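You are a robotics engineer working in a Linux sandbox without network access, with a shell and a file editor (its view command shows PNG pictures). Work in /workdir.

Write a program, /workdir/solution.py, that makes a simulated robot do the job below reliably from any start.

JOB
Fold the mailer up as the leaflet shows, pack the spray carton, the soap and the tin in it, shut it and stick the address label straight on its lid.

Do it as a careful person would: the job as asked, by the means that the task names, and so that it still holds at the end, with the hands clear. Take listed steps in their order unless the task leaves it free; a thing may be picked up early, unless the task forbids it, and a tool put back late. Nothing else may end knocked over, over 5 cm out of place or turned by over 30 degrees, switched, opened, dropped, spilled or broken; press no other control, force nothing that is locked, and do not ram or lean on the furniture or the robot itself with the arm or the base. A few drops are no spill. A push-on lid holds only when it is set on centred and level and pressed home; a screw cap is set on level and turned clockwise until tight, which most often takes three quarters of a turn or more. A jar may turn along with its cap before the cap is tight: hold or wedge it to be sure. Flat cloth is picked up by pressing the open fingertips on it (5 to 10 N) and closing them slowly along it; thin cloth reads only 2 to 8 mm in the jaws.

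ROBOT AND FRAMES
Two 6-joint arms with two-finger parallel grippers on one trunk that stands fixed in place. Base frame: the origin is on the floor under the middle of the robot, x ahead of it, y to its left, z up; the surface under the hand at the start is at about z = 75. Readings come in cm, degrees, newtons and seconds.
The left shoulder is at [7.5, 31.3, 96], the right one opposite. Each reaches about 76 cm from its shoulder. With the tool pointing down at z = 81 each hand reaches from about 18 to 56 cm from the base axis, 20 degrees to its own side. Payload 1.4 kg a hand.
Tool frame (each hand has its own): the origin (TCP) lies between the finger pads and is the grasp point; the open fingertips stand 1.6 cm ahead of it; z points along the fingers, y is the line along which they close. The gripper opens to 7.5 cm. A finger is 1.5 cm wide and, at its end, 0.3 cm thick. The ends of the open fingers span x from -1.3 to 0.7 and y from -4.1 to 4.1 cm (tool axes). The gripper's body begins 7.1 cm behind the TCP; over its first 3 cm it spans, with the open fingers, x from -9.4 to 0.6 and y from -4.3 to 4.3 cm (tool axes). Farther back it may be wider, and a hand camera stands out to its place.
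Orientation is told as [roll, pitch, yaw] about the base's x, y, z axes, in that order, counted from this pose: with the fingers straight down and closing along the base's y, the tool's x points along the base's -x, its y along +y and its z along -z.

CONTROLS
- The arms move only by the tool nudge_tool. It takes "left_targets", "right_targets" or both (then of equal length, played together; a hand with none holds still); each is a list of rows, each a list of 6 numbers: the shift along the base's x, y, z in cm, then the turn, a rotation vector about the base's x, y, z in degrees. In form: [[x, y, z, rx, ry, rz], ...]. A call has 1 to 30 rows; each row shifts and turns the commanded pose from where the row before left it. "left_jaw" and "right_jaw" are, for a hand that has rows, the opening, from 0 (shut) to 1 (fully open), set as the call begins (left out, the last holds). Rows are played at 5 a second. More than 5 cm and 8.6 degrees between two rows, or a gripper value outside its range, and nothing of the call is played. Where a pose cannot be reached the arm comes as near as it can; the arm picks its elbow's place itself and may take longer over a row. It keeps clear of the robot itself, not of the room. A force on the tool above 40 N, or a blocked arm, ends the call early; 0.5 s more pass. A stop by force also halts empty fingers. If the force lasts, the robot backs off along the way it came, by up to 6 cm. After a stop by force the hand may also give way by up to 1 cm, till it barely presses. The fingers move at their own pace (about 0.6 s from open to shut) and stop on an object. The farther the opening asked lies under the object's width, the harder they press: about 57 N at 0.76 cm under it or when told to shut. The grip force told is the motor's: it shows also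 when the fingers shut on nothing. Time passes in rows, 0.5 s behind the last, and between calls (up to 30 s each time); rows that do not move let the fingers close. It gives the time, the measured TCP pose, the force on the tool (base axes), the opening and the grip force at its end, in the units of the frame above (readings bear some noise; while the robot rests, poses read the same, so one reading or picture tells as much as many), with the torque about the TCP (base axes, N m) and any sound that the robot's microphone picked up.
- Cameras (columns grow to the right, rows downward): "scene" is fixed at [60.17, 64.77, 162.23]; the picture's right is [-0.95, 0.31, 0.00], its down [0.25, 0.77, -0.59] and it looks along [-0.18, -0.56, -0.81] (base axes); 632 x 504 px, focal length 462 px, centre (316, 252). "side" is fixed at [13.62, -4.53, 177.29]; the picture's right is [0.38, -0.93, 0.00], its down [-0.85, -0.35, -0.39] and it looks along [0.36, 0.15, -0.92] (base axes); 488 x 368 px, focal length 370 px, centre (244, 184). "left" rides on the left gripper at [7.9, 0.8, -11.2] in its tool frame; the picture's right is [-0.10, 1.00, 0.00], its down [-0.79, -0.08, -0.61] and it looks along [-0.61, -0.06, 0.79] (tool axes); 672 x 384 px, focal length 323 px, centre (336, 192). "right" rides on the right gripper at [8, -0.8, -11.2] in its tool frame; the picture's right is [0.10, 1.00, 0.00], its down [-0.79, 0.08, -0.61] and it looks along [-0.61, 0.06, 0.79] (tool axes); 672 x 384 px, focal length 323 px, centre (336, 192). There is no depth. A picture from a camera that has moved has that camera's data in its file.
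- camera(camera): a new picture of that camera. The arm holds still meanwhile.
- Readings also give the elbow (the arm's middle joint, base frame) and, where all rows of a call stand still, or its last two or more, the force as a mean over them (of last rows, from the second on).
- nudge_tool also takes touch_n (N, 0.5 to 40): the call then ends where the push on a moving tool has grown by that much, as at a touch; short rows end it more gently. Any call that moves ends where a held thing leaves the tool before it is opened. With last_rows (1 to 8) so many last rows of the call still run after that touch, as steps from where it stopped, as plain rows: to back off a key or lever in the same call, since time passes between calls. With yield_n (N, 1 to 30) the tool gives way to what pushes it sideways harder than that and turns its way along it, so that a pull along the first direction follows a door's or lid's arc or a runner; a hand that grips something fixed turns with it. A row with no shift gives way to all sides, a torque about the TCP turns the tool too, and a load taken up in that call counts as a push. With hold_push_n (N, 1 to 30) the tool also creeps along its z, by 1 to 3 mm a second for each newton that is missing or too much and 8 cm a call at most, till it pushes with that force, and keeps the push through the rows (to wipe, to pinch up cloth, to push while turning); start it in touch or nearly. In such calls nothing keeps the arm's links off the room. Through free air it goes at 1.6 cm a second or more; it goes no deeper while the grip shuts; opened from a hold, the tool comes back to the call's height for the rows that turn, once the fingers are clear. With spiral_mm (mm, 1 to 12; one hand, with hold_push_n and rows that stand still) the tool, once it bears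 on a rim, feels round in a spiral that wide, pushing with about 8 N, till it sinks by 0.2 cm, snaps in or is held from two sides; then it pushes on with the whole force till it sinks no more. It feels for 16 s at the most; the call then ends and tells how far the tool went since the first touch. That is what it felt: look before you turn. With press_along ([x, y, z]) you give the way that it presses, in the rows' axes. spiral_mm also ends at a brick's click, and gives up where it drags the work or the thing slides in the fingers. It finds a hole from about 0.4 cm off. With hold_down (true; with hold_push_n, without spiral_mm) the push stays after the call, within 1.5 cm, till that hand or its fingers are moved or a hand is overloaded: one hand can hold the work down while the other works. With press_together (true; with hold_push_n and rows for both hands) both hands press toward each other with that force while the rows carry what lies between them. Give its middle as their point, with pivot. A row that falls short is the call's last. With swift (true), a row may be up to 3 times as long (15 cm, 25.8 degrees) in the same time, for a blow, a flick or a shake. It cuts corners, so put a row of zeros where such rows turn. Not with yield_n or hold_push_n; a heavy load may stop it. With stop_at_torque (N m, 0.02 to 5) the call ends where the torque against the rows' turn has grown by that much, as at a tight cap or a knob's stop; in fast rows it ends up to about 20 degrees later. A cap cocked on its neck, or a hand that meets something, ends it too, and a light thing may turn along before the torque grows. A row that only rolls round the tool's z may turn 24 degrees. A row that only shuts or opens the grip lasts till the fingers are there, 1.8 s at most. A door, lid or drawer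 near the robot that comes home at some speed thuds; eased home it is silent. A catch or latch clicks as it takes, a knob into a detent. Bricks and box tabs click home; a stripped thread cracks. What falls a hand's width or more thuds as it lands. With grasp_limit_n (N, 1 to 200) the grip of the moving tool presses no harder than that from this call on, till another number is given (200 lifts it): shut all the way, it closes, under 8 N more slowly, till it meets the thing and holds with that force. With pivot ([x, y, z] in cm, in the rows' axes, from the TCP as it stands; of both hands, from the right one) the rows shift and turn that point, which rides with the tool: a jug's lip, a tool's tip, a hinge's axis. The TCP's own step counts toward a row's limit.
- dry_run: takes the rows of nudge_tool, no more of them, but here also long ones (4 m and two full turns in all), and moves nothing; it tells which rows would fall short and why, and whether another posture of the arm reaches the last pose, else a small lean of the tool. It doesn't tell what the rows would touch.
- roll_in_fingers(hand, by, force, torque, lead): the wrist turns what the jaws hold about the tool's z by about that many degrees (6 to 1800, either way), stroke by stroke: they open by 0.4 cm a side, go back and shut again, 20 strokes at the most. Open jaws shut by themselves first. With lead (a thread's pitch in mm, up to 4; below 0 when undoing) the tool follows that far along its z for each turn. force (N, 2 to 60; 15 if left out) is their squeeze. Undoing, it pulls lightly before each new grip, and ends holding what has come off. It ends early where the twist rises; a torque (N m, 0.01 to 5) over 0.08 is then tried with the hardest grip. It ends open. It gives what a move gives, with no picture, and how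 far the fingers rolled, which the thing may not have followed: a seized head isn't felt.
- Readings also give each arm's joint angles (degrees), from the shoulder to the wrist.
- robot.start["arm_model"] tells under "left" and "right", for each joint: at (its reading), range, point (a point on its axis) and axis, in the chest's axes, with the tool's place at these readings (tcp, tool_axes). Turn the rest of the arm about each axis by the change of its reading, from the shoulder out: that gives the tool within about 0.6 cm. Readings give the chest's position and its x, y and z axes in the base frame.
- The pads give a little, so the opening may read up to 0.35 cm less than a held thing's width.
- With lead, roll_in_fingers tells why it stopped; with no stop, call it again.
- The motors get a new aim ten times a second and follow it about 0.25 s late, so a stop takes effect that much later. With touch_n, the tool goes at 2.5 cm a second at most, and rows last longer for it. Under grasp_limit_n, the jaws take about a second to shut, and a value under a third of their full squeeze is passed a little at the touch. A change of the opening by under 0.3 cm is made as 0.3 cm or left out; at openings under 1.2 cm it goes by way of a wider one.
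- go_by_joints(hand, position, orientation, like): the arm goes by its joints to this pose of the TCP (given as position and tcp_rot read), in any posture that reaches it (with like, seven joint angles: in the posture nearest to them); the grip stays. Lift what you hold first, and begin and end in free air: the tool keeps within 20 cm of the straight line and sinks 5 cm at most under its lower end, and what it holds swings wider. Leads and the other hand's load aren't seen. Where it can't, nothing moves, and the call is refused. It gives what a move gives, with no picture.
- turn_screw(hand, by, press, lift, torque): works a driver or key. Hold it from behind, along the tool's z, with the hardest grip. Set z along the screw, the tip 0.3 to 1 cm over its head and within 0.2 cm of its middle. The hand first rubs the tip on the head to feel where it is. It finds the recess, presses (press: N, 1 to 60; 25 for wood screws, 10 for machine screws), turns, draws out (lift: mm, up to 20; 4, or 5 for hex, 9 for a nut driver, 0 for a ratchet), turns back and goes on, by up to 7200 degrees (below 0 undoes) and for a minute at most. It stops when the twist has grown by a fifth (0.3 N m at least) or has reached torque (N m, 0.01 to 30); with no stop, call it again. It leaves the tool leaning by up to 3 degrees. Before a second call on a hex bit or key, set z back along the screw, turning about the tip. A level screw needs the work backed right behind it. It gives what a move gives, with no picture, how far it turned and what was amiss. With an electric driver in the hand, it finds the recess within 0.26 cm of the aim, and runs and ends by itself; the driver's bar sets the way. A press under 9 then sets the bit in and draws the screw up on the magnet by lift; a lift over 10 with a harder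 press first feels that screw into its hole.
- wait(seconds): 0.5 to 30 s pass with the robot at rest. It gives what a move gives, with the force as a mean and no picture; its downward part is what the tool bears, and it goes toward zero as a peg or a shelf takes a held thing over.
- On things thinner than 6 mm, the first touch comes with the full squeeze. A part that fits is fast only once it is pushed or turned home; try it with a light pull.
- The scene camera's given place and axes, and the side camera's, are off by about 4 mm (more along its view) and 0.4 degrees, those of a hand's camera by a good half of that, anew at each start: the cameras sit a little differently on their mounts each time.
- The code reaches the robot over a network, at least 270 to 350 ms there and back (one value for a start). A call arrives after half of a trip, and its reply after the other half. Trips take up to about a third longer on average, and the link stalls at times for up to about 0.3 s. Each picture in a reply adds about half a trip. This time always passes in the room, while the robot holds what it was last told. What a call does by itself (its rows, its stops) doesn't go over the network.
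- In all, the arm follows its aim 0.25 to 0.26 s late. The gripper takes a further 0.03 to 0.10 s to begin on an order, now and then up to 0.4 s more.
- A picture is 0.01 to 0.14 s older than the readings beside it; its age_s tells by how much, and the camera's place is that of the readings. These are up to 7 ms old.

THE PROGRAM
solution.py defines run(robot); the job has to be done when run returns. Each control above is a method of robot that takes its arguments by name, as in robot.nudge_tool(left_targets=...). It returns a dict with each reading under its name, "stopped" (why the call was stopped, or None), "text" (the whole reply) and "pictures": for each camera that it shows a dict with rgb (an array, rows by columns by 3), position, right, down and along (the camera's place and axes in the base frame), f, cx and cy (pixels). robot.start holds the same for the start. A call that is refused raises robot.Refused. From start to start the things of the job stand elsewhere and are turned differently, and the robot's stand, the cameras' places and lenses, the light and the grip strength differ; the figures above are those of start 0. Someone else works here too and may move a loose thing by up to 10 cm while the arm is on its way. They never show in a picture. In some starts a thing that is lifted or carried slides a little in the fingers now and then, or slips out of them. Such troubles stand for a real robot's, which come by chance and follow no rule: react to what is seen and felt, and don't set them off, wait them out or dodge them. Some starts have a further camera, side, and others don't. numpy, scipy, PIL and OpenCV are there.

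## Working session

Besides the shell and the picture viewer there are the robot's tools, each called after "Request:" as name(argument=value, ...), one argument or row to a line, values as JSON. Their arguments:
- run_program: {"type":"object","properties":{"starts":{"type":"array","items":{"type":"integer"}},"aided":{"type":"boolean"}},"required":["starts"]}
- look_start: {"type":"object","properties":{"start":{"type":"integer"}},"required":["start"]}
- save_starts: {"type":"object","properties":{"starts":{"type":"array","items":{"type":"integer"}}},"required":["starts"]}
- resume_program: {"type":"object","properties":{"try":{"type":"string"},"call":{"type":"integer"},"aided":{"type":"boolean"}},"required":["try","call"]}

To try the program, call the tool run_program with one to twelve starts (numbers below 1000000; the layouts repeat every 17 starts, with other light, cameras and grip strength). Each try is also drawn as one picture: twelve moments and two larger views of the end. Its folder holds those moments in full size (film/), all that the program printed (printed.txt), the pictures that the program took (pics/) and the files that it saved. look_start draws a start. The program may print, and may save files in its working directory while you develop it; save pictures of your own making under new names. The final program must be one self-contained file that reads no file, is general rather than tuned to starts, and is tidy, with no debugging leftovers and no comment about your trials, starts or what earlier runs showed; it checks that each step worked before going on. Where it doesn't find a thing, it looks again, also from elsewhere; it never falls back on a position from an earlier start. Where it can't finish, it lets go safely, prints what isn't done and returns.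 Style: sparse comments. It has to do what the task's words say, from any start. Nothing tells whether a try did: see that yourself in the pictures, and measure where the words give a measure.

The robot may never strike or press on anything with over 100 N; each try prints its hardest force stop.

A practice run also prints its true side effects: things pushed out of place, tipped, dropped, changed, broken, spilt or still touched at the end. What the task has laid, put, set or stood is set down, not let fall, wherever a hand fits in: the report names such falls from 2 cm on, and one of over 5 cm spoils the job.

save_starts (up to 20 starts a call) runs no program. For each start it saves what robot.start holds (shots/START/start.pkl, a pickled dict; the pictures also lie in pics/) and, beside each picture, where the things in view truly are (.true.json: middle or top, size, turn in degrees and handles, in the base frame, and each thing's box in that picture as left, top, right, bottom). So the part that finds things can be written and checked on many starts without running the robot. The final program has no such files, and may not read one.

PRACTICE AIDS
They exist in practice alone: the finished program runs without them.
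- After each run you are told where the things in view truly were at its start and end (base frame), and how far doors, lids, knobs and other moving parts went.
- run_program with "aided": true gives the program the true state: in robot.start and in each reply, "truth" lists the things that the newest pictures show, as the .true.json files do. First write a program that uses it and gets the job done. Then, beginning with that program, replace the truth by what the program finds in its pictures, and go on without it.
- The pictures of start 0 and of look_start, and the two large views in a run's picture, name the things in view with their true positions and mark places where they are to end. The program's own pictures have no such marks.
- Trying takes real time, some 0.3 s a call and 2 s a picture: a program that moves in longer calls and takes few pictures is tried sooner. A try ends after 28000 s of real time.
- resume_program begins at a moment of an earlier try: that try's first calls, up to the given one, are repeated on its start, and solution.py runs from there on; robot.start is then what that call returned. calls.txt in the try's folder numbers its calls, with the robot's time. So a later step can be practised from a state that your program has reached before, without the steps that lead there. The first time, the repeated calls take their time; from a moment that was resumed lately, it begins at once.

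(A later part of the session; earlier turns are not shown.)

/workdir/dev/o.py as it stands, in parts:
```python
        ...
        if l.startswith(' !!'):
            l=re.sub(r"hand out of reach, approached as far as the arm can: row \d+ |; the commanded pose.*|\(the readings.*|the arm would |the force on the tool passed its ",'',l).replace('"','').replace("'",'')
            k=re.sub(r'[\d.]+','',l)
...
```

Request:
run_program(
  starts=[107,113,114,116,117,112,111,106],
  aided=true,
)

```text
start 107: the program ran to its end; ended at 1055 s after 593 calls; force stops 1, the hardest at 40 N; side effects: none; picture: runs/112_start107/film.png
truly, at the start (base frame, cm): mailer middle [28.8, 15.5, 75.1], turned -114.0 degrees; spray carton middle [38.8, 46.6, 75.9], turned -67.0 degrees; mailer inside top [29.2, 15.3, 75.3], turned -114.0 degrees; soap middle [27.2, -19.9, 75.8], turned -86.0 degrees; tin middle [48.7, 30.7, 75.8], turned 78.0 degrees; address label middle [35.7, -27.0, 82.5], turned -96.0 degrees; mailer left wall top middle [35.8, 31.0, 75.1], turned to 0.0 degrees (shut 90.0, open 0.0); mailer right back ear middle [32.0, 0.8, 75.1], turned to 0.0 degrees (shut 90.0, open 0.0); mailer right wall top middle [21.7, -0.1, 75.1], turned to 0.0 degrees (shut 90.0, open 0.0); mailer left inner wall middle [37.4, 34.4, 75.1], turned to 0.0 degrees (shut 90.0, open 0.0); mailer left outer wall middle [34.3, 27.6, 75.1], turned to -0.0 degrees (shut 90.0, open 0.0); mailer right outer wall middle [23.3, 3.3, 75.1], turned to -0.0 degrees (shut 90.0, open 0.0); mailer left front ear middle [25.6, 30.1, 75.1], turned to -0.0 degrees (shut 90.0, open 0.0); mailer right inner wall middle [20.2, -3.5, 75.1], turned to 0.0 degrees (shut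 90.0, open 0.0); mailer right lid wing middle [40.6, -2.2, 75.1], turned to 0.0 degrees (shut 90.0, open 0.0); mailer left back ear middle [41.9, 22.7, 75.1], turned to 0.0 degrees (shut 90.0, open 0.0)
truly, at the end (base frame, cm): address label middle [41.6, -1.7, 82.0], turned -91.0 degrees; label feeder middle [40.0, -27.4, 78.7], turned -96.0 degrees; mailer left wall top middle [41.0, 10.1, 82.1], turned to 89.6 degrees (shut 90.0, open 0.0); mailer right wall top middle [41.4, -8.9, 82.1], turned to 86.5 degrees (shut 90.0, open 0.0); mailer right front ear middle [38.2, -9.0, 78.5], turned to 89.5 degrees (shut 90.0, open 0.0); mailer left outer wall middle [41.0, 10.5, 78.6], turned to 89.6 degrees (shut 90.0, open 0.0); mailer right outer wall middle [41.4, -9.2, 78.6], turned to 89.6 degrees (shut 90.0, open 0.0); mailer left lid wing middle [41.2, 9.4, 79.3], turned to 89.2 degrees (shut 90.0, open 0.0); mailer left inner wall middle [41.0, 9.8, 78.7], turned to 89.9 degrees (shut 90.0, open 0.0); mailer right lid wing middle [41.5, -8.1, 79.3], turned to 89.2 degrees (shut 90.0, open 0.0); mailer right inner wall middle [41.3, -8.5, 78.7], turned to 92.9 degrees (shut 90.0, open 0.0); mailer lid middle [41.2, 0.6, 81.8], turned to 91.5 degrees (shut 90.0, open 0.0); mailer front wall middle [35.5, 0.5, 78.6], turned to 89.4 degrees (shut 90.0, open 0.0); mailer tuck flap middle [35.8, 0.5, 78.5], turned to 88.1 degrees (shut 90.0, open 0.0); mailer back wall middle [46.8, 0.7, 78.6], turned to 90.9 degrees (shut 90.0, open 0.0); mailer leaflet middle [75.0, 7.8, 88.3], turned -90.0 degrees
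truly, parts that move: mailer left wall top turns from 90 (shut) to 0 (open) degrees: 0 at the start, 0 to 98.1 on the way, 89.6 at the end; mailer right back ear turns from 90 (shut) to 0 (open) degrees: 0 at the start, -0.1 to 172 on the way, 89.5 at the end; mailer right wall top turns from 90 (shut) to 0 (open) degrees: 0 at the start, 0 to 88.8 on the way, 86.5 at the end; mailer left inner wall turns from 90 (shut) to 0 (open) degrees: 0 at the start, 0 to 109.7 on the way, 89.9 at the end; mailer left outer wall turns from 90 (shut) to 0 (open) degrees: -0 at the start, -0 to 90.7 on the way, 89.6 at the end; mailer right outer wall turns from 90 (shut) to 0 (open) degrees: -0 at the start, -0 to 90.7 on the way, 89.6 at the end; mailer left front ear turns from 90 (shut) to 0 (open) degrees: -0 at the start, -1.9 to 172 on the way, 89.7 at the end; mailer right inner wall turns from 90 (shut) to 0 (open) degrees: 0 at the start, 0 to 110.4 on the way, 92.9 at the end

start 113: the program ran to its end; ended at 819 s after 464 calls; force stops 0; side effects: none; picture: runs/112_start113/film.png
truly, at the start (base frame, cm): mailer middle [29.4, 13.3, 75.1], turned -113.0 degrees; spray carton middle [47.4, 42.4, 75.9], turned -138.0 degrees; mailer inside top [29.7, 13.1, 75.3], turned -113.0 degrees; soap middle [23.2, -21.0, 75.8], turned -171.0 degrees; tin middle [49.0, 27.4, 75.8], turned -150.0 degrees; address label middle [37.8, -31.2, 82.5], turned -90.0 degrees; mailer left outer wall middle [34.7, 25.5, 75.1], turned to -0.0 degrees (shut 90.0, open 0.0); mailer right inner wall middle [21.1, -5.8, 75.1], turned to 0.0 degrees (shut 90.0, open 0.0); mailer right wall top middle [22.6, -2.4, 75.1], turned to 0.0 degrees (shut 90.0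, open 0.0); mailer right outer wall middle [24.1, 1.1, 75.1], turned to -0.0 degrees (shut 90.0, open 0.0); mailer right back ear middle [32.8, -1.3, 75.1], turned to 0.0 degrees (shut 90.0, open 0.0); mailer left wall top middle [36.2, 28.9, 75.1], turned to 0.0 degrees (shut 90.0, open 0.0); mailer left back ear middle [42.4, 20.7, 75.1], turned to 0.0 degrees (shut 90.0, open 0.0); mailer left front ear middle [25.9, 27.8, 75.1], turned to -0.0 degrees (shut 90.0, open 0.0); mailer left inner wall middle [37.7, 32.3, 75.1], turned to 0.0 degrees (shut 90.0, open 0.0); mailer back wall middle [37.7, 9.6, 75.1], turned to -0.0 degrees (shut 90.0, open 0.0)
truly, at the end (base frame, cm): mailer middle [41.5, 10.5, 75.1], turned -91.0 degrees; spray carton middle [43.7, 13.7, 76.2], turned 91.0 degrees; mailer inside top [41.9, 10.5, 75.3], turned -91.0 degrees; soap middle [28.4, -22.2, 75.8], turned -178.0 degrees; tin middle [39.7, 13.4, 76.1], turned -148.0 degrees; address label middle [37.8, -31.2, 82.5], turned -90.0 degrees; mailer right lid wing middle [47.3, -0.8, 87.5], turned to 0.0 degrees (shut 90.0, open 0.0); mailer left lid wing middle [47.6, 21.7, 87.5], turned to 0.0 degrees (shut 90.0, open 0.0); mailer right wall top middle [41.4, 1.0, 82.1], turned to 90.3 degrees (shut 90.0, open 0.0); mailer left wall top middle [41.6, 20.0, 82.1], turned to 89.1 degrees (shut 90.0, open 0.0); mailer right front ear middle [38.2, 1.0, 78.5], turned to 89.6 degrees (shut 90.0, open 0.0); mailer right outer wall middle [41.4, 0.6, 78.6], turned to 89.6 degrees (shut 90.0, open 0.0); mailer left front ear middle [38.4, 20.0, 78.5], turned to 89.5 degrees (shut 90.0, open 0.0); mailer right inner wall middle [41.4, 1.3, 78.7], turned to 89.1 degrees (shut 90.0, open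 0.0); mailer left outer wall middle [41.6, 20.3, 78.6], turned to 89.6 degrees (shut 90.0, open 0.0); mailer left inner wall middle [41.6, 19.6, 78.7], turned to 90.3 degrees (shut 90.0, open 0.0)
truly, parts that move: mailer left outer wall turns from 90 (shut) to 0 (open) degrees: -0 at the start, -0.1 to 90.5 on the way, 89.6 at the end; mailer right inner wall turns from 90 (shut) to 0 (open) degrees: 0 at the start, 0 to 110.6 on the way, 89.1 at the end; mailer right wall top turns from 90 (shut) to 0 (open) degrees: 0 at the start, 0 to 97.3 on the way, 90.3 at the end; mailer right outer wall turns from 90 (shut) to 0 (open) degrees: -0 at the start, -0.1 to 90.7 on the way, 89.6 at the end; mailer right back ear turns from 90 (shut) to 0 (open) degrees: 0 at the start, -0.1 to 172 on the way, 89.6 at the end; mailer left wall top turns from 90 (shut) to 0 (open) degrees: 0 at the start, 0 to 97.8 on the way, 89.1 at the end; mailer left back ear turns from 90 (shut) to 0 (open) degrees: 0 at the start, -0.1 to 172 on the way, 89.5 at the end; mailer left front ear turns from 90 (shut) to 0 (open) degrees: -0 at the start, -1.9 to 172 on the way, 89.5 at the end

start 114: the program ran to its end; ended at 1113 s after 678 calls; force stops 0; side effects: none; picture: runs/112_start114/film.png
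truly, at the start (base frame, cm): mailer middle [28.2, 0.6, 75.1], turned -75.0 degrees; spray carton middle [36.5, 25.9, 75.9], turned -23.0 degrees; mailer inside top [28.6, 0.7, 75.3], turned -75.0 degrees; soap middle [49.7, -15.4, 75.8], turned 119.0 degrees; tin middle [35.9, 42.2, 75.8], turned 61.0 degrees; address label middle [35.2, -30.3, 82.5], turned -102.0 degrees; mailer left back ear middle [33.7, 14.5, 75.1], turned to 0.0 degrees (shut 90.0, open 0.0); mailer right outer wall middle [31.6, -12.3, 75.1], turned to -0.0 degrees (shut 90.0, open 0.0); mailer left outer wall middle [24.8, 13.4, 75.1], turned to -0.0 degrees (shut 90.0, open 0.0); mailer left wall top middle [23.8, 17.1, 75.1], turned to 0.0 degrees (shut 90.0, open 0.0); mailer right wall top middle [32.6, -15.9, 75.1], turned to 0.0 degrees (shut 90.0, open 0.0); mailer right back ear middle [39.9, -8.7, 75.1], turned to 0.0 degrees (shut 90.0, open 0.0); mailer left inner wall middle [22.8, 20.7, 75.1], turned to 0.0 degrees (shut 90.0, open 0.0); mailer right front ear middle [22.6, -13.3, 75.1], turned to -0.0 degrees (shut 90.0, open 0.0); mailer right inner wall middle [33.5, -19.5, 75.1], turned to 0.0 degrees (shut 90.0, open 0.0); mailer back wall middle [37.0, 2.9, 75.1], turned to -0.0 degrees (shut 90.0, open 0.0)
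truly, at the end (base frame, cm): address label middle [40.1, -1.2, 82.1], turned -91.0 degrees; mailer right wall top middle [40.5, -8.5, 82.1], turned to 88.3 degrees (shut 90.0, open 0.0); mailer left wall top middle [40.2, 10.6, 82.1], turned to 88.6 degrees (shut 90.0, open 0.0); label feeder middle [39.4, -31.1, 78.7], turned -102.0 degrees; mailer right front ear middle [37.3, -8.5, 78.5], turned to 89.5 degrees (shut 90.0, open 0.0); mailer right outer wall middle [40.5, -8.8, 78.6], turned to 89.6 degrees (shut 90.0, open 0.0); mailer left front ear middle [37.1, 10.5, 78.5], turned to 89.5 degrees (shut 90.0, open 0.0); mailer right lid wing middle [40.6, -7.7, 79.3], turned to 89.2 degrees (shut 90.0, open 0.0); mailer left outer wall middle [40.2, 10.9, 78.6], turned to 89.6 degrees (shut 90.0, open 0.0); mailer right inner wall middle [40.5, -8.1, 78.7], turned to 91.1 degrees (shut 90.0, open 0.0); mailer left lid wing middle [40.4, 9.8, 79.3], turned to 89.2 degrees (shut 90.0, open 0.0); mailer left inner wall middle [40.2, 10.2, 78.7], turned to 90.8 degrees (shut 90.0, open 0.0); mailer lid middle [40.4, 1.1, 81.8], turned to 91.4 degrees (shut 90.0, open 0.0); mailer front wall middle [34.7, 1.0, 78.6], turned to 89.3 degrees (shut 90.0, open 0.0); mailer tuck flap middle [35.0, 1.0, 78.5], turned to 88.3 degrees (shut 90.0, open 0.0); mailer back wall middle [45.9, 1.1, 78.6], turned to 91.0 degrees (shut 90.0, open 0.0)
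truly, parts that move: mailer left back ear turns from 90 (shut) to 0 (open) degrees: 0 at the start, -0.1 to 172 on the way, 89.5 at the end; mailer right outer wall turns from 90 (shut) to 0 (open) degrees: -0 at the start, -0 to 90.7 on the way, 89.6 at the end; mailer left outer wall turns from 90 (shut) to 0 (open) degrees: -0 at the start, -0 to 90.6 on the way, 89.6 at the end; mailer left wall top turns from 90 (shut) to 0 (open) degrees: 0 at the start, 0 to 98 on the way, 88.6 at the end; mailer right wall top turns from 90 (shut) to 0 (open) degrees: 0 at the start, 0 to 98.1 on the way, 88.3 at the end; mailer right back ear turns from 90 (shut) to 0 (open) degrees: 0 at the start, -0.1 to 172 on the way, 89.5 at the end; mailer left inner wall turns from 90 (shut) to 0 (open) degrees: 0 at the start, 0 to 107.5 on the way, 90.8 at the end; mailer right front ear turns from 90 (shut) to 0 (open) degrees: -0 at the start, -1.5 to 172 on the way, 89.5 at the end

start 116: the program ran to its end; ended at 936 s after 558 calls; force stops 0; side effects: none; picture: runs/112_start116/film.png
truly, at the start (base frame, cm): mailer middle [37.9, 2.0, 75.1], turned -112.0 degrees; spray carton middle [50.5, 34.7, 75.9], turned 80.0 degrees; mailer inside top [38.3, 1.8, 75.3], turned -112.0 degrees; soap middle [38.9, -32.3, 75.8], turned 63.0 degrees; tin middle [60.3, 27.9, 75.8], turned -60.0 degrees; address label middle [54.1, -31.6, 82.5], turned -74.0 degrees; mailer right wall top middle [31.6, -13.9, 75.1], turned to 0.0 degrees (shut 90.0, open 0.0); mailer right outer wall middle [33.0, -10.4, 75.1], turned to -0.0 degrees (shut 90.0, open 0.0); mailer right inner wall middle [30.2, -17.3, 75.1], turned to 0.0 degrees (shut 90.0, open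 0.0); mailer left front ear middle [34.1, 16.5, 75.1], turned to -0.0 degrees (shut 90.0, open 0.0); mailer front wall middle [29.5, 5.4, 75.1], turned to 0.0 degrees (shut 90.0, open 0.0); mailer right front ear middle [25.2, -5.8, 75.1], turned to -0.0 degrees (shut 90.0, open 0.0); mailer right back ear middle [41.8, -12.5, 75.1], turned to 0.0 degrees (shut 90.0, open 0.0); mailer left outer wall middle [42.9, 14.3, 75.1], turned to -0.0 degrees (shut 90.0, open 0.0); mailer left wall top middle [44.3, 17.8, 75.1], turned to 0.0 degrees (shut 90.0, open 0.0); mailer left inner wall middle [45.7, 21.3, 75.1], turned to 0.0 degrees (shut 90.0, open 0.0)
truly, at the end (base frame, cm): address label middle [41.2, -1.5, 82.0], turned -91.0 degrees; mailer right wall top middle [40.6, -8.8, 82.1], turned to 88.6 degrees (shut 90.0, open 0.0); mailer left wall top middle [40.7, 10.2, 82.1], turned to 88.5 degrees (shut 90.0, open 0.0); mailer left front ear middle [37.5, 10.2, 78.5], turned to 89.6 degrees (shut 90.0, open 0.0); mailer right outer wall middle [40.6, -9.1, 78.6], turned to 89.6 degrees (shut 90.0, open 0.0); mailer right lid wing middle [40.7, -8.0, 79.3], turned to 89.2 degrees (shut 90.0, open 0.0); mailer right inner wall middle [40.6, -8.4, 78.7], turned to 90.8 degrees (shut 90.0, open 0.0); mailer left outer wall middle [40.7, 10.6, 78.6], turned to 89.6 degrees (shut 90.0, open 0.0); mailer left lid wing middle [40.8, 9.4, 79.3], turned to 89.2 degrees (shut 90.0, open 0.0); mailer left inner wall middle [40.7, 9.8, 78.7], turned to 90.9 degrees (shut 90.0, open 0.0); mailer lid middle [40.7, 0.7, 81.8], turned to 91.5 degrees (shut 90.0, open 0.0); mailer front wall middle [34.9, 0.7, 78.6], turned to 89.4 degrees (shut 90.0, open 0.0); mailer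 tuck flap middle [35.2, 0.7, 78.5], turned to 88.2 degrees (shut 90.0, open 0.0); mailer back wall middle [46.2, 0.7, 78.6], turned to 90.9 degrees (shut 90.0, open 0.0); label feeder middle [58.3, -30.5, 78.7], turned -74.0 degrees
truly, parts that move: mailer right wall top turns from 90 (shut) to 0 (open) degrees: 0 at the start, 0 to 96.6 on the way, 88.6 at the end; mailer right outer wall turns from 90 (shut) to 0 (open) degrees: -0 at the start, -0 to 90.7 on the way, 89.6 at the end; mailer right inner wall turns from 90 (shut) to 0 (open) degrees: 0 at the start, 0 to 110.3 on the way, 90.8 at the end; mailer left front ear turns from 90 (shut) to 0 (open) degrees: -0 at the start, -0.2 to 172 on the way, 89.6 at the end; mailer front wall turns from 90 (shut) to 0 (open) degrees: 0 at the start, 0 to 133.9 on the way, 89.4 at the end; mailer right front ear turns from 90 (shut) to 0 (open) degrees: -0 at the start, -1.7 to 172 on the way, 89.6 at the end; mailer right back ear turns from 90 (shut) to 0 (open) degrees: 0 at the start, 0 to 172 on the way, 89.5 at the end; mailer left outer wall turns from 90 (shut) to 0 (open) degrees: -0 at the start, -0 to 90.7 on the way, 89.6 at the end

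start 117: the program ran to its end; ended at 962 s after 580 calls; force stops 0; side effects: none; picture: runs/112_start117/film.png
truly, at the start (base frame, cm): mailer middle [40.2, -4.7, 75.1], turned -125.0 degrees; spray carton middle [35.8, 39.7, 75.9], turned 16.0 degrees; mailer inside top [40.6, -4.9, 75.3], turned -125.0 degrees; soap middle [38.8, -31.3, 75.8], turned -96.0 degrees; tin middle [61.6, 20.6, 75.8], turned -180.0 degrees; address label middle [63.5, -32.9, 82.5], turned -96.0 degrees; mailer left front ear middle [39.7, 10.3, 75.1], turned to -0.0 degrees (shut 90.0, open 0.0); mailer front wall middle [32.8, 0.5, 75.1], turned to 0.0 degrees (shut 90.0, open 0.0); mailer left outer wall middle [47.8, 6.2, 75.1], turned to -0.0 degrees (shut 90.0, open 0.0); mailer left wall top middle [50.0, 9.3, 75.1], turned to 0.0 degrees (shut 90.0, open 0.0); mailer left inner wall middle [52.1, 12.4, 75.1], turned to 0.0 degrees (shut 90.0, open 0.0); mailer right front ear middle [26.0, -9.5, 75.1], turned to -0.0 degrees (shut 90.0, open 0.0); mailer left back ear middle [54.4, 0.1, 75.1], turned to 0.0 degrees (shut 90.0, open 0.0); mailer right inner wall middle [28.4, -21.8, 75.1], turned to 0.0 degrees (shut 90.0, open 0.0); mailer right outer wall middle [32.7, -15.6, 75.1], turned to -0.0 degrees (shut 90.0, open 0.0); mailer back wall middle [47.7, -9.9, 75.1], turned to -0.0 degrees (shut 90.0, open 0.0)
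truly, at the end (base frame, cm): address label middle [41.3, -1.0, 82.0], turned -89.0 degrees; mailer left wall top middle [41.2, 10.8, 82.1], turned to 88.6 degrees (shut 90.0, open 0.0); mailer right wall top middle [41.2, -8.3, 82.0], turned to 91.4 degrees (shut 90.0, open 0.0); mailer right front ear middle [38.1, -8.3, 78.5], turned to 89.5 degrees (shut 90.0, open 0.0); mailer left outer wall middle [41.2, 11.1, 78.6], turned to 89.6 degrees (shut 90.0, open 0.0); mailer right outer wall middle [41.2, -8.6, 78.6], turned to 89.6 degrees (shut 90.0, open 0.0); mailer left lid wing middle [41.3, 10.0, 79.3], turned to 89.2 degrees (shut 90.0, open 0.0); mailer left inner wall middle [41.2, 10.4, 78.7], turned to 90.8 degrees (shut 90.0, open 0.0); mailer right lid wing middle [41.4, -7.5, 79.3], turned to 89.2 degrees (shut 90.0, open 0.0); mailer right inner wall middle [41.2, -7.9, 78.6], turned to 88.0 degrees (shut 90.0, open 0.0); mailer lid middle [41.2, 1.2, 81.8], turned to 91.5 degrees (shut 90.0, open 0.0); mailer front wall middle [35.5, 1.2, 78.6], turned to 89.4 degrees (shut 90.0, open 0.0); mailer tuck flap middle [35.8, 1.2, 78.5], turned to 88.1 degrees (shut 90.0, open 0.0); mailer back wall middle [46.8, 1.3, 78.6], turned to 90.9 degrees (shut 90.0, open 0.0); label feeder middle [67.8, -33.4, 78.7], turned -96.0 degrees
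truly, parts that move: mailer left front ear turns from 90 (shut) to 0 (open) degrees: -0 at the start, -0 to 172 on the way, 89.6 at the end; mailer front wall turns from 90 (shut) to 0 (open) degrees: 0 at the start, 0 to 132.8 on the way, 89.4 at the end; mailer left outer wall turns from 90 (shut) to 0 (open) degrees: -0 at the start, -0.1 to 90.5 on the way, 89.6 at the end; mailer left wall top turns from 90 (shut) to 0 (open) degrees: 0 at the start, 0 to 95.2 on the way, 88.6 at the end; mailer left inner wall turns from 90 (shut) to 0 (open) degrees: 0 at the start, 0 to 106.9 on the way, 90.8 at the end; mailer right front ear turns from 90 (shut) to 0 (open) degrees: -0 at the start, -1.7 to 172 on the way, 89.5 at the end; mailer left back ear turns from 90 (shut) to 0 (open) degrees: 0 at the start, 0 to 172 on the way, 89.5 at the end; mailer right inner wall turns from 90 (shut) to 0 (open) degrees: 0 at the start, 0 to 111.1 on the way, 88 at the end

start 112: the program ran to its end; ended at 1015 s after 567 calls; force stops 0; side effects: none; picture: runs/112_start112/film.png
truly, at the start (base frame, cm): mailer middle [29.0, 2.5, 75.1], turned -112.0 degrees; spray carton middle [53.5, 31.6, 75.9], turned 167.0 degrees; mailer inside top [29.3, 2.4, 75.3], turned -112.0 degrees; soap middle [21.7, -29.3, 75.8], turned 73.0 degrees; tin middle [26.9, 31.8, 75.8], turned 62.0 degrees; address label middle [36.8, -28.7, 82.5], turned -71.0 degrees; mailer left outer wall middle [34.0, 14.8, 75.1], turned to -0.0 degrees (shut 90.0, open 0.0); mailer left wall top middle [35.4, 18.3, 75.1], turned to 0.0 degrees (shut 90.0, open 0.0); mailer left front ear middle [25.2, 17.0, 75.1], turned to -0.0 degrees (shut 90.0, open 0.0); mailer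 left inner wall middle [36.8, 21.8, 75.1], turned to 0.0 degrees (shut 90.0, open 0.0); mailer left back ear middle [41.8, 10.2, 75.1], turned to 0.0 degrees (shut 90.0, open 0.0); mailer right outer wall middle [23.9, -9.8, 75.1], turned to -0.0 degrees (shut 90.0, open 0.0); mailer front wall middle [20.6, 6.0, 75.1], turned to 0.0 degrees (shut 90.0, open 0.0); mailer right wall top middle [22.5, -13.3, 75.1], turned to 0.0 degrees (shut 90.0, open 0.0); mailer right back ear middle [32.7, -12.0, 75.1], turned to 0.0 degrees (shut 90.0, open 0.0); mailer back wall middle [37.4, -0.9, 75.1], turned to -0.0 degrees (shut 90.0, open 0.0)
truly, at the end (base frame, cm): address label middle [40.5, -0.9, 82.0], turned -85.0 degrees; label feeder middle [40.8, -27.3, 78.7], turned -71.0 degrees; mailer left wall top middle [40.7, 10.2, 82.1], turned to 87.7 degrees (shut 90.0, open 0.0); mailer right wall top middle [41.4, -8.9, 82.1], turned to 89.1 degrees (shut 90.0, open 0.0); mailer right front ear middle [38.3, -9.0, 78.5], turned to 89.5 degrees (shut 90.0, open 0.0); mailer left outer wall middle [40.7, 10.5, 78.6], turned to 89.6 degrees (shut 90.0, open 0.0); mailer right outer wall middle [41.5, -9.2, 78.6], turned to 89.6 degrees (shut 90.0, open 0.0); mailer left lid wing middle [40.9, 9.4, 79.3], turned to 89.2 degrees (shut 90.0, open 0.0); mailer left inner wall middle [40.7, 9.8, 78.7], turned to 91.7 degrees (shut 90.0, open 0.0); mailer right lid wing middle [41.6, -8.1, 79.3], turned to 89.2 degrees (shut 90.0, open 0.0); mailer right inner wall middle [41.4, -8.5, 78.7], turned to 90.3 degrees (shut 90.0, open 0.0); mailer lid middle [41.1, 0.7, 81.8], turned to 91.5 degrees (shut 90.0, open 0.0); mailer front wall middle [35.4, 0.4, 78.6], turned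 to 89.4 degrees (shut 90.0, open 0.0); mailer tuck flap middle [35.7, 0.5, 78.5], turned to 88.1 degrees (shut 90.0, open 0.0); mailer back wall middle [46.7, 0.9, 78.6], turned to 90.9 degrees (shut 90.0, open 0.0); mailer leaflet middle [74.9, 14.1, 88.3], turned -89.0 degrees
truly, parts that move: mailer left outer wall turns from 90 (shut) to 0 (open) degrees: -0 at the start, -0 to 90.5 on the way, 89.6 at the end; mailer left wall top turns from 90 (shut) to 0 (open) degrees: 0 at the start, 0 to 98.6 on the way, 87.7 at the end; mailer left front ear turns from 90 (shut) to 0 (open) degrees: -0 at the start, -3 to 172 on the way, 89.5 at the end; mailer left inner wall turns from 90 (shut) to 0 (open) degrees: 0 at the start, 0 to 108.7 on the way, 91.7 at the end; mailer left back ear turns from 90 (shut) to 0 (open) degrees: 0 at the start, -0.1 to 172 on the way, 89.5 at the end; mailer right outer wall turns from 90 (shut) to 0 (open) degrees: -0 at the start, -0 to 90.4 on the way, 89.6 at the end; mailer front wall turns from 90 (shut) to 0 (open) degrees: 0 at the start, 0 to 136.1 on the way, 89.4 at the end; mailer right wall top turns from 90 (shut) to 0 (open) degrees: 0 at the start, 0 to 99 on the way, 89.1 at the end

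start 111: the program ran to its end; ended at 983 s after 576 calls; force stops 0; side effects: none; picture: runs/112_start111/film.png
truly, at the start (base frame, cm): mailer middle [29.5, 7.9, 75.1], turned -80.0 degrees; spray carton middle [58.8, 37.4, 75.9], turned 84.0 degrees; mailer inside top [29.9, 8.0, 75.3], turned -80.0 degrees; soap middle [49.3, -11.7, 75.8], turned -1.0 degrees; tin middle [39.8, 35.5, 75.8], turned -80.0 degrees; address label middle [39.6, -25.0, 82.5], turned -122.0 degrees; mailer right front ear middle [22.7, -5.4, 75.1], turned to -0.0 degrees (shut 90.0, open 0.0); mailer right outer wall middle [31.8, -5.2, 75.1], turned to -0.0 degrees (shut 90.0, open 0.0); mailer right wall top middle [32.4, -8.9, 75.1], turned to 0.0 degrees (shut 90.0, open 0.0); mailer right inner wall middle [33.0, -12.6, 75.1], turned to 0.0 degrees (shut 90.0, open 0.0); mailer front wall middle [20.6, 6.4, 75.1], turned to 0.0 degrees (shut 90.0, open 0.0); mailer right back ear middle [40.4, -2.4, 75.1], turned to 0.0 degrees (shut 90.0, open 0.0); mailer back wall middle [38.5, 9.5, 75.1], turned to -0.0 degrees (shut 90.0, open 0.0); mailer right lid wing middle [49.2, -0.2, 75.1], turned to 0.0 degrees (shut 90.0, open 0.0); mailer left front ear middle [18.7, 18.3, 75.1], turned to -0.0 degrees (shut 90.0, open 0.0); label feeder middle [43.2, -27.3, 78.7], turned -122.0 degrees
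truly, at the end (base frame, cm): address label middle [41.0, -1.3, 82.0], turned -89.0 degrees; label feeder middle [43.2, -27.2, 78.7], turned -122.0 degrees; mailer right wall top middle [41.1, -8.9, 82.1], turned to 88.4 degrees (shut 90.0, open 0.0); mailer left wall top middle [41.0, 10.1, 82.1], turned to 88.5 degrees (shut 90.0, open 0.0); mailer right front ear middle [37.9, -8.9, 78.5], turned to 89.6 degrees (shut 90.0, open 0.0); mailer right outer wall middle [41.1, -9.3, 78.6], turned to 89.6 degrees (shut 90.0, open 0.0); mailer left outer wall middle [41.0, 10.4, 78.6], turned to 89.6 degrees (shut 90.0, open 0.0); mailer right lid wing middle [41.3, -8.2, 79.3], turned to 89.2 degrees (shut 90.0, open 0.0); mailer left lid wing middle [41.2, 9.3, 79.3], turned to 89.2 degrees (shut 90.0, open 0.0); mailer right inner wall middle [41.1, -8.6, 78.7], turned to 91.0 degrees (shut 90.0, open 0.0); mailer left inner wall middle [41.0, 9.7, 78.7], turned to 90.9 degrees (shut 90.0, open 0.0); mailer lid middle [41.1, 0.6, 81.8], turned to 91.4 degrees (shut 90.0, open 0.0); mailer front wall middle [35.4, 0.5, 78.6], turned to 89.4 degrees (shut 90.0, open 0.0); mailer tuck flap middle [35.7, 0.5, 78.5], turned to 88.2 degrees (shut 90.0, open 0.0); mailer back wall middle [46.6, 0.6, 78.6], turned to 91.0 degrees (shut 90.0, open 0.0); mailer leaflet middle [74.8, 13.2, 88.3], turned -90.0 degrees
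truly, parts that move: mailer right front ear turns from 90 (shut) to 0 (open) degrees: -0 at the start, -2.1 to 172 on the way, 89.6 at the end; mailer right outer wall turns from 90 (shut) to 0 (open) degrees: -0 at the start, -0.1 to 90.6 on the way, 89.6 at the end; mailer right wall top turns from 90 (shut) to 0 (open) degrees: 0 at the start, 0 to 96.2 on the way, 88.4 at the end; mailer right inner wall turns from 90 (shut) to 0 (open) degrees: 0 at the start, -0.1 to 109.8 on the way, 91 at the end; mailer front wall turns from 90 (shut) to 0 (open) degrees: 0 at the start, 0 to 135.6 on the way, 89.4 at the end; mailer right back ear turns from 90 (shut) to 0 (open) degrees: 0 at the start, -0.1 to 172 on the way, 89.5 at the end; mailer back wall turns from 90 (shut) to 0 (open) degrees: -0 at the start, -0 to 92.4 on the way, 91 at the end; mailer right lid wing turns from 90 (shut) to 0 (open) degrees: 0 at the start, 0 to 163 on the way, 89.2 at the end

start 106: the program ran to its end; ended at 942 s after 562 calls; force stops 0; side effects: none; picture: runs/112_start106/film.png
truly, at the start (base frame, cm): mailer middle [32.6, 6.7, 75.1], turned -93.0 degrees; spray carton middle [48.4, 46.3, 75.9], turned 73.0 degrees; mailer inside top [33.0, 6.7, 75.3], turned -93.0 degrees; soap middle [35.4, -27.4, 75.8], turned -124.0 degrees; tin middle [64.2, 22.0, 75.8], turned 35.0 degrees; address label middle [48.5, -22.6, 82.5], turned -122.0 degrees; mailer right front ear middle [23.0, -4.8, 75.1], turned to -0.0 degrees (shut 90.0, open 0.0); mailer right outer wall middle [31.8, -6.6, 75.1], turned to -0.0 degrees (shut 90.0, open 0.0); mailer right wall top middle [31.6, -10.3, 75.1], turned to 0.0 degrees (shut 90.0, open 0.0); mailer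 right inner wall middle [31.4, -14.1, 75.1], turned to 0.0 degrees (shut 90.0, open 0.0); mailer front wall middle [23.5, 7.2, 75.1], turned to -0.0 degrees (shut 90.0, open 0.0); mailer right back ear middle [40.9, -5.8, 75.1], turned to 0.0 degrees (shut 90.0, open 0.0); mailer back wall middle [41.7, 6.2, 75.1], turned to -0.0 degrees (shut 90.0, open 0.0); mailer left inner wall middle [33.7, 27.5, 75.1], turned to 0.0 degrees (shut 90.0, open 0.0); mailer right lid wing middle [50.0, -5.5, 75.1], turned to 0.0 degrees (shut 90.0, open 0.0); mailer left front ear middle [24.3, 19.2, 75.1], turned to -0.0 degrees (shut 90.0, open 0.0)
truly, at the end (base frame, cm): address label middle [39.8, -1.5, 82.0], turned -90.0 degrees; mailer right wall top middle [40.2, -9.1, 82.1], turned to 88.3 degrees (shut 90.0, open 0.0); mailer left wall top middle [40.3, 9.9, 82.1], turned to 88.1 degrees (shut 90.0, open 0.0); mailer right front ear middle [37.1, -9.1, 78.5], turned to 89.5 degrees (shut 90.0, open 0.0); mailer right outer wall middle [40.2, -9.4, 78.6], turned to 89.6 degrees (shut 90.0, open 0.0); mailer left outer wall middle [40.3, 10.3, 78.6], turned to 89.6 degrees (shut 90.0, open 0.0); mailer right lid wing middle [40.4, -8.3, 79.3], turned to 89.2 degrees (shut 90.0, open 0.0); mailer left lid wing middle [40.5, 9.1, 79.3], turned to 89.2 degrees (shut 90.0, open 0.0); mailer right inner wall middle [40.3, -8.7, 78.7], turned to 91.1 degrees (shut 90.0, open 0.0); mailer left inner wall middle [40.3, 9.5, 78.7], turned to 91.3 degrees (shut 90.0, open 0.0); label feeder middle [52.2, -24.9, 78.7], turned -122.0 degrees; mailer lid middle [40.3, 0.4, 81.8], turned to 91.4 degrees (shut 90.0, open 0.0); mailer front wall middle [34.6, 0.4, 78.6], turned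 to 89.4 degrees (shut 90.0, open 0.0); mailer tuck flap middle [34.9, 0.4, 78.5], turned to 88.2 degrees (shut 90.0, open 0.0); mailer back wall middle [45.9, 0.4, 78.6], turned to 91.0 degrees (shut 90.0, open 0.0)
truly, parts that move: mailer right front ear turns from 90 (shut) to 0 (open) degrees: -0 at the start, -2 to 172 on the way, 89.5 at the end; mailer right outer wall turns from 90 (shut) to 0 (open) degrees: -0 at the start, -0 to 90.4 on the way, 89.6 at the end; mailer right wall top turns from 90 (shut) to 0 (open) degrees: 0 at the start, 0 to 97.6 on the way, 88.3 at the end; mailer right inner wall turns from 90 (shut) to 0 (open) degrees: 0 at the start, 0 to 110.4 on the way, 91.1 at the end; mailer front wall turns from 90 (shut) to 0 (open) degrees: -0 at the start, -0 to 135.5 on the way, 89.4 at the end; mailer right back ear turns from 90 (shut) to 0 (open) degrees: 0 at the start, 0 to 172 on the way, 89.5 at the end; mailer back wall turns from 90 (shut) to 0 (open) degrees: -0 at the start, -0 to 92.4 on the way, 91 at the end; mailer left inner wall turns from 90 (shut) to 0 (open) degrees: 0 at the start, 0 to 110.4 on the way, 91.3 at the end
```

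```bash
cd /workdir; python3 dev/o.py 112 s; for d in runs/112_start*; do echo "## $d"; grep -hE "!!|let go" $d/o.txt | grep -v "heard: click" | sed -E "s/hand out of reach, approached as far as the arm can: row [0-9]+//; s/; the commanded pose.*//" | cut -c1-150; grep -h "| F " $d/o.txt | tail -n +6 | awk '{printf "%s %s %s %s; ", $(NF-3),$(NF-2),$(NF-1),$NF}'; echo; grep -h "^ label " $d/o.txt | sed 's/array//g'; done
```

```text
### 112_start106
== end call 562 t 938 real 2105 | @40.3,0.5,-1
### 112_start107
== end call 593 t 1050 real 2453 | @41.2,0.6,1
### 112_start111
== end call 576 t 979 real 2312 | @41.1,0.6,1
### 112_start112
== end call 567 t 1010 real 2349 | @41.1,0.7,2
### 112_start113
== EXC call 464 Failed('the soap could not be packed') ['pack:47'] | @41.5,10.5,-1
### 112_start114
== end call 678 t 1108 real 2453 | @40.3,1.1,1
### 112_start116
== end call 558 t 932 real 2113 | @40.6,0.7,0
### 112_start117
== end call 580 t 958 real 2270 | @41.2,1.2,0
## runs/112_start106
F 88.5/88.5 B 90.1/91.0; F 86.8/86.3 B 88.1/88.3; 
 label 538 (([-0.6, -1.6, 10.6]), 0.0, 27, -1, 111, 0.97) true (([-0.6, -1.6, 10.4]), 1.0)
 label 562 (([-0.5, -1.8,  7.1]), 0.4, -2, 0, 272, 1.0) true (([-0.5, -2. ,  7. ]), 1.0)
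## runs/112_start107
   !! 313 ['stopped in row 1 (left hand): the force on the tool passed its limit at 40 N (the readings are from after the stop)
   !! 412 ['stopped in row 1 (right hand): the held thing left the tool
F 84.8/84.5 B 88.4/89.4; F 87.2/87.0 B 85.3/86.3; 
 label 569 (([ 0.1, -1.9, 10.5]), -0.2, 25, 6, 118, 1.0) true (([ 0.2, -2. , 10.1]), -2.0)
 label 593 (([ 0.2, -2.2,  7.3]), -2.6, -2, 0, 203, 1.0) true (([ 0.4, -2.3,  7. ]), -2.0)
## runs/112_start111
F 88.9/88.4 B 89.9/91.0; F 87.0/86.6 B 87.4/88.0; 
 label 552 (([-0.3, -1.5, 10.5]), 0.5, 27, -1, 120, 1.0) true (([-0.3, -1.6, 10.3]), 0.0)
 label 576 (([-0.1, -1.7,  7.1]), 0.7, -2, 0, 252, 1.0) true (([-0.1, -1.9,  7. ]), 0.0)
## runs/112_start112
F 87.0/86.9 B 89.1/90.1; 
 label 543 (([-0.4, -1.9, 10.6]), 1.9, 25, -8, 118, 0.99) true (([-0.4, -1.9, 10.4]), 4.0)
 label 567 (([-0.7, -1.4,  7.1]), 2.3, -2, 0, 239, 0.99) true (([-0.7, -1.6,  7. ]), 3.0)
## runs/112_start113
   !! 407 ["right  (row 2: the arm would meet the robot's body; short by 0.9 cm and 0.0 degrees)"]
   !! 419 ["right  (row 2: the arm would meet the robot's body; short by 0.9 cm and 0.0 degrees)"]
   !! 432 ["right  (row 2: the arm would meet the robot's body; short by 0.9 cm and 0.0 degrees)"]
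   !! 445 ["right  (row 2: the arm would meet the robot's body; short by 1.0 cm and 1.0 degrees)"]
   !! 458 ["right  (row 2: the arm would meet the robot's body; short by 0.9 cm and 0.0 degrees)"]
F 90.7/90.1 B 84.1/85.1; F 89.6/89.1 B 85.2/86.2; 
## runs/112_start114
== let go call 279 | back=39 front=73 lbear=96 lfear=104 lid=1 rfear=103 @42.2,7.6,0
   !! 445 ["left  (row 1: the arm can't take that pose from this posture; short by 0.0 cm and 3.0 degrees)"]
   !! 476 ['the left forearm leant on something, up to 8 N']
   !! 479 ['the left forearm leant on something, up to 6 N']
F 78.5/78.9 B 39.2/39.5; F 78.2/78.2 B 39.4/39.7; F 78.6/78.2 B 39.5/39.7; F 92.1/91.5 B 85.4/86.4; F 90.7/90.6 B 83.1/84.2; F 89.3/89.1 B 84.7/85.8; 
 label 654 (([-0.4, -2.1, 10.1]), 0.2, 26, 7, 166, 1.0) true (([-0.6, -2.2,  9.9]), -2.0)
 label 678 (([-0.3, -2.1,  7.2]), -1.8, -2, 0, 273, 1.0) true (([-0.2, -2.3,  7.1]), -2.0)
## runs/112_start116
F 93.0/92.5 B 88.0/88.8; F 93.3/92.5 B 81.2/81.2; F 87.6/87.4 B 86.3/86.1; 
 label 534 (([-0. , -2. , 10.4]), -1.0, 27, -1, 121, 0.99) true (([ 0. , -2. , 10.2]), 0.0)
 label 558 (([ 0.5, -2.1,  7.1]), -0.5, -2, 0, 203, 1.0) true (([ 0.6, -2.2,  7. ]), -1.0)
## runs/112_start117
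   !! 399 ['stopped in row 1 (right hand): the held thing left the tool
F 93.2/92.5 B 85.3/86.6; F 92.3/91.6 B 82.8/83.5; F 87.0/86.3 B 88.4/88.7; 
 label 556 (([ 0. , -1.6, 10.9]), 0.2, 26, -2, 117, 1.0) true (([ 0. , -1.6, 10.6]), 1.0)
 label 580 (([-0. , -2.2,  7.2]), 0.5, -2, 0, 204, 1.0) true (([ 0.1, -2.2,  7. ]), 1.0)
```

```bash
cd /workdir; python3 dev/o.py 112 113 v | sed -n '/pack soap/,$p' | cut -c1-140 | head -60
```

```text
== pack soap call 401 t 699 | @41.5,10.5,-1
#402 L67 r [-5.8 -22.4 18] e [0.3 0.3 0.7] F [0 0 -1] g 2.58 |
#403 L133 r [26 -22.3 12.5] e [0.3 0.4 0.4] F [2 0 2] g 7.45 |
 @404 soap [28.3 -22.1 1.2] err [-0.1 0.1 -0.8] 91 0.78
#405 L47 r [28.3 -22.1 4.9] e [-0.3 -0 0] F [0 1 3] g 7.45 |
 @406 soap [28.3 -22.1 1.5] err [-0.1 0.1 -0.5] 136 0.87
 !! 407 ["right hand out of reach, approached as far as the arm can: row 2 (row 2: the arm would meet the robot's body; short by 0.9 cm and 
#407 L21 r [28.3 -22.2 3.8] e [0 0 0] F [2 0 2] g 7.45 |
#408 grip r 0.0 17.1
#409 L21 r [28.3 -22.1 3.8] e [-0.1 -0.1 -0.1] F [1 0 2] g 0.0 |
#410 L93 r [-5.8 -22 18] e [-0.5 -0.2 -0.5] F [-4 -2 -3] g 0.0 |
 @413 soap [28 -21.9 2] err [-0.4 0.3 0] 36 0.92
#414 L67 r [-5.8 -22 18] e [-0.5 -0.2 -0.4] F [-4 -3 -2] g 0.0 |
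#415 L133 r [26 -22 12.5] e [0.3 -0.1 0.1] F [3 1 2] g 7.45 |
 @416 soap [28.3 -22.1 0.2] err [-0.1 0.1 -1.8] 99 0.82
#417 L47 r [28.3 -22.1 4.9] e [-0.2 -0.4 -0.3] F [0 2 2] g 7.45 |
 @418 soap [28.3 -22.3 1.1] err [-0.1 -0.1 -0.9] 135 0.87
 !! 419 ["right hand out of reach, approached as far as the arm can: row 2 (row 2: the arm would meet the robot's body; short by 0.9 cm and 
#419 L21 r [28.1 -22.5 3.7] e [0 0 0] F [-1 0 2] g 7.45 |
#421 grip r 0.0 6.4
#422 L21 r [28.3 -22.3 3.7] e [-0.7 -0.1 -0.6] F [-1 -2 -1] g 0.0 |
#423 L93 r [-5.8 -22 18] e [-0.6 0.2 -0.7] F [-5 -4 -2] g 0.0 |
 @426 soap [28 -21.9 0.2] err [-0.4 0.3 -1.8] 44 0.98
#427 L67 r [-5.8 -22 18] e [-0.5 0.3 -0.6] F [-4 -2 -1] g 0.0 |
#428 L133 r [26 -21.9 12.5] e [0.2 0.1 -0.1] F [3 0 2] g 7.49 |
 @429 soap [28.3 -22.2 1.4] err [-0.1 0 -0.6] 97 0.78
#430 L47 r [28.3 -22.2 4.9] e [-0.4 -0 -0.4] F [0 1 2] g 7.49 |
 @431 soap [28.2 -22.1 1.5] err [-0.2 0.1 -0.5] 137 0.88
 !! 432 ["right hand out of reach, approached as far as the arm can: row 2 (row 2: the arm would meet the robot's body; short by 0.9 cm and 
#432 L21 r [28.1 -22 3.7] e [0 0 0] F [1 0 2] g 7.49 |
#434 grip r 0.0 0.1
#435 L21 r [28.2 -22.1 3.8] e [-0.3 -0.1 -0.3] F [-1 1 1] g 0.0 |
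#436 L93 r [-5.8 -22 18] e [-0.5 -0.1 -0.6] F [-4 -2 -1] g 0.0 |
 @439 soap [28 -21.9 1.5] err [-0.4 0.3 -0.5] 41 0.98
#440 L67 r [-5.8 -22 18] e [-0.5 -0 -0.6] F [-5 -3 -2] g 0.0 |
#441 L133 r [26 -22 12.5] e [-0.1 0.4 -0] F [2 0 2] g 7.49 |
 @442 soap [28.2 -22.1 1.7] err [-0.2 0.1 -0.3] 97 0.78
#443 L47 r [28.2 -22.1 4.9] e [-0.5 -0.2 -0.3] F [-1 1 2] g 7.49 |
 @444 soap [28.2 -22.2 1.4] err [-0.2 0 -0.6] 141 0.9
 !! 445 ["right hand out of reach, approached as far as the arm can: row 2 (row 2: the arm would meet the robot's body; short by 1.0 cm and 
#445 L21 r [28 -22.3 3.7] e [0 0 0] F [0 0 2] g 7.49 |
#447 grip r 0.0 9.7
#448 L21 r [28.2 -22.2 3.7] e [-0.5 -0.3 -0.5] F [-1 -2 1] g 0.0 |
#449 L93 r [-5.8 -22 18] e [-0.3 -0.3 -0.5] F [-4 -3 -2] g 0.0 |
 @452 soap [28 -21.9 -1.1] err [-0.4 0.3 -3.1] 49 0.91
#453 L67 r [-5.8 -22 18] e [-0.3 -0.3 -0.5] F [-4 -2 -2] g 0.0 |
#454 L133 r [26 -21.8 12.5] e [0.3 -0.2 0.1] F [2 0 1] g 7.49 |
 @455 soap [28.3 -22.1 1] err [-0.1 0.1 -1] 97 0.78
#456 L47 r [28.3 -22.1 4.9] e [-0.3 -0.1 -0.2] F [0 0 2] g 7.49 |
 @457 soap [28.3 -22.1 1.5] err [-0.1 0.1 -0.5] 134 0.86
 !! 458 ["right hand out of reach, approached as far as the arm can: row 2 (row 2: the arm would meet the robot's body; short by 0.9 cm and 
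#458 L21 r [28.2 -22.2 3.6] e [0 0 0] F [-1 1 3] g 7.49 |
#459 grip r 0.0 13.8
#460 L21 r [28.3 -22.1 3.8] e [-0.3 -0 -0.2] F [1 1 -3] g 0.0 |
#461 L93 r [-5.8 -22 18] e [-0.7 0.2 -0.7] F [-5 -2 -2] g 0.0 |
 @464 soap [28 -21.7 0.7] err [-0.4 0.5 -1.3] 51 0.91
== EXC call 464 Failed('the soap could not be packed') ['pack:47'] | @41.5,10.5,-1
```

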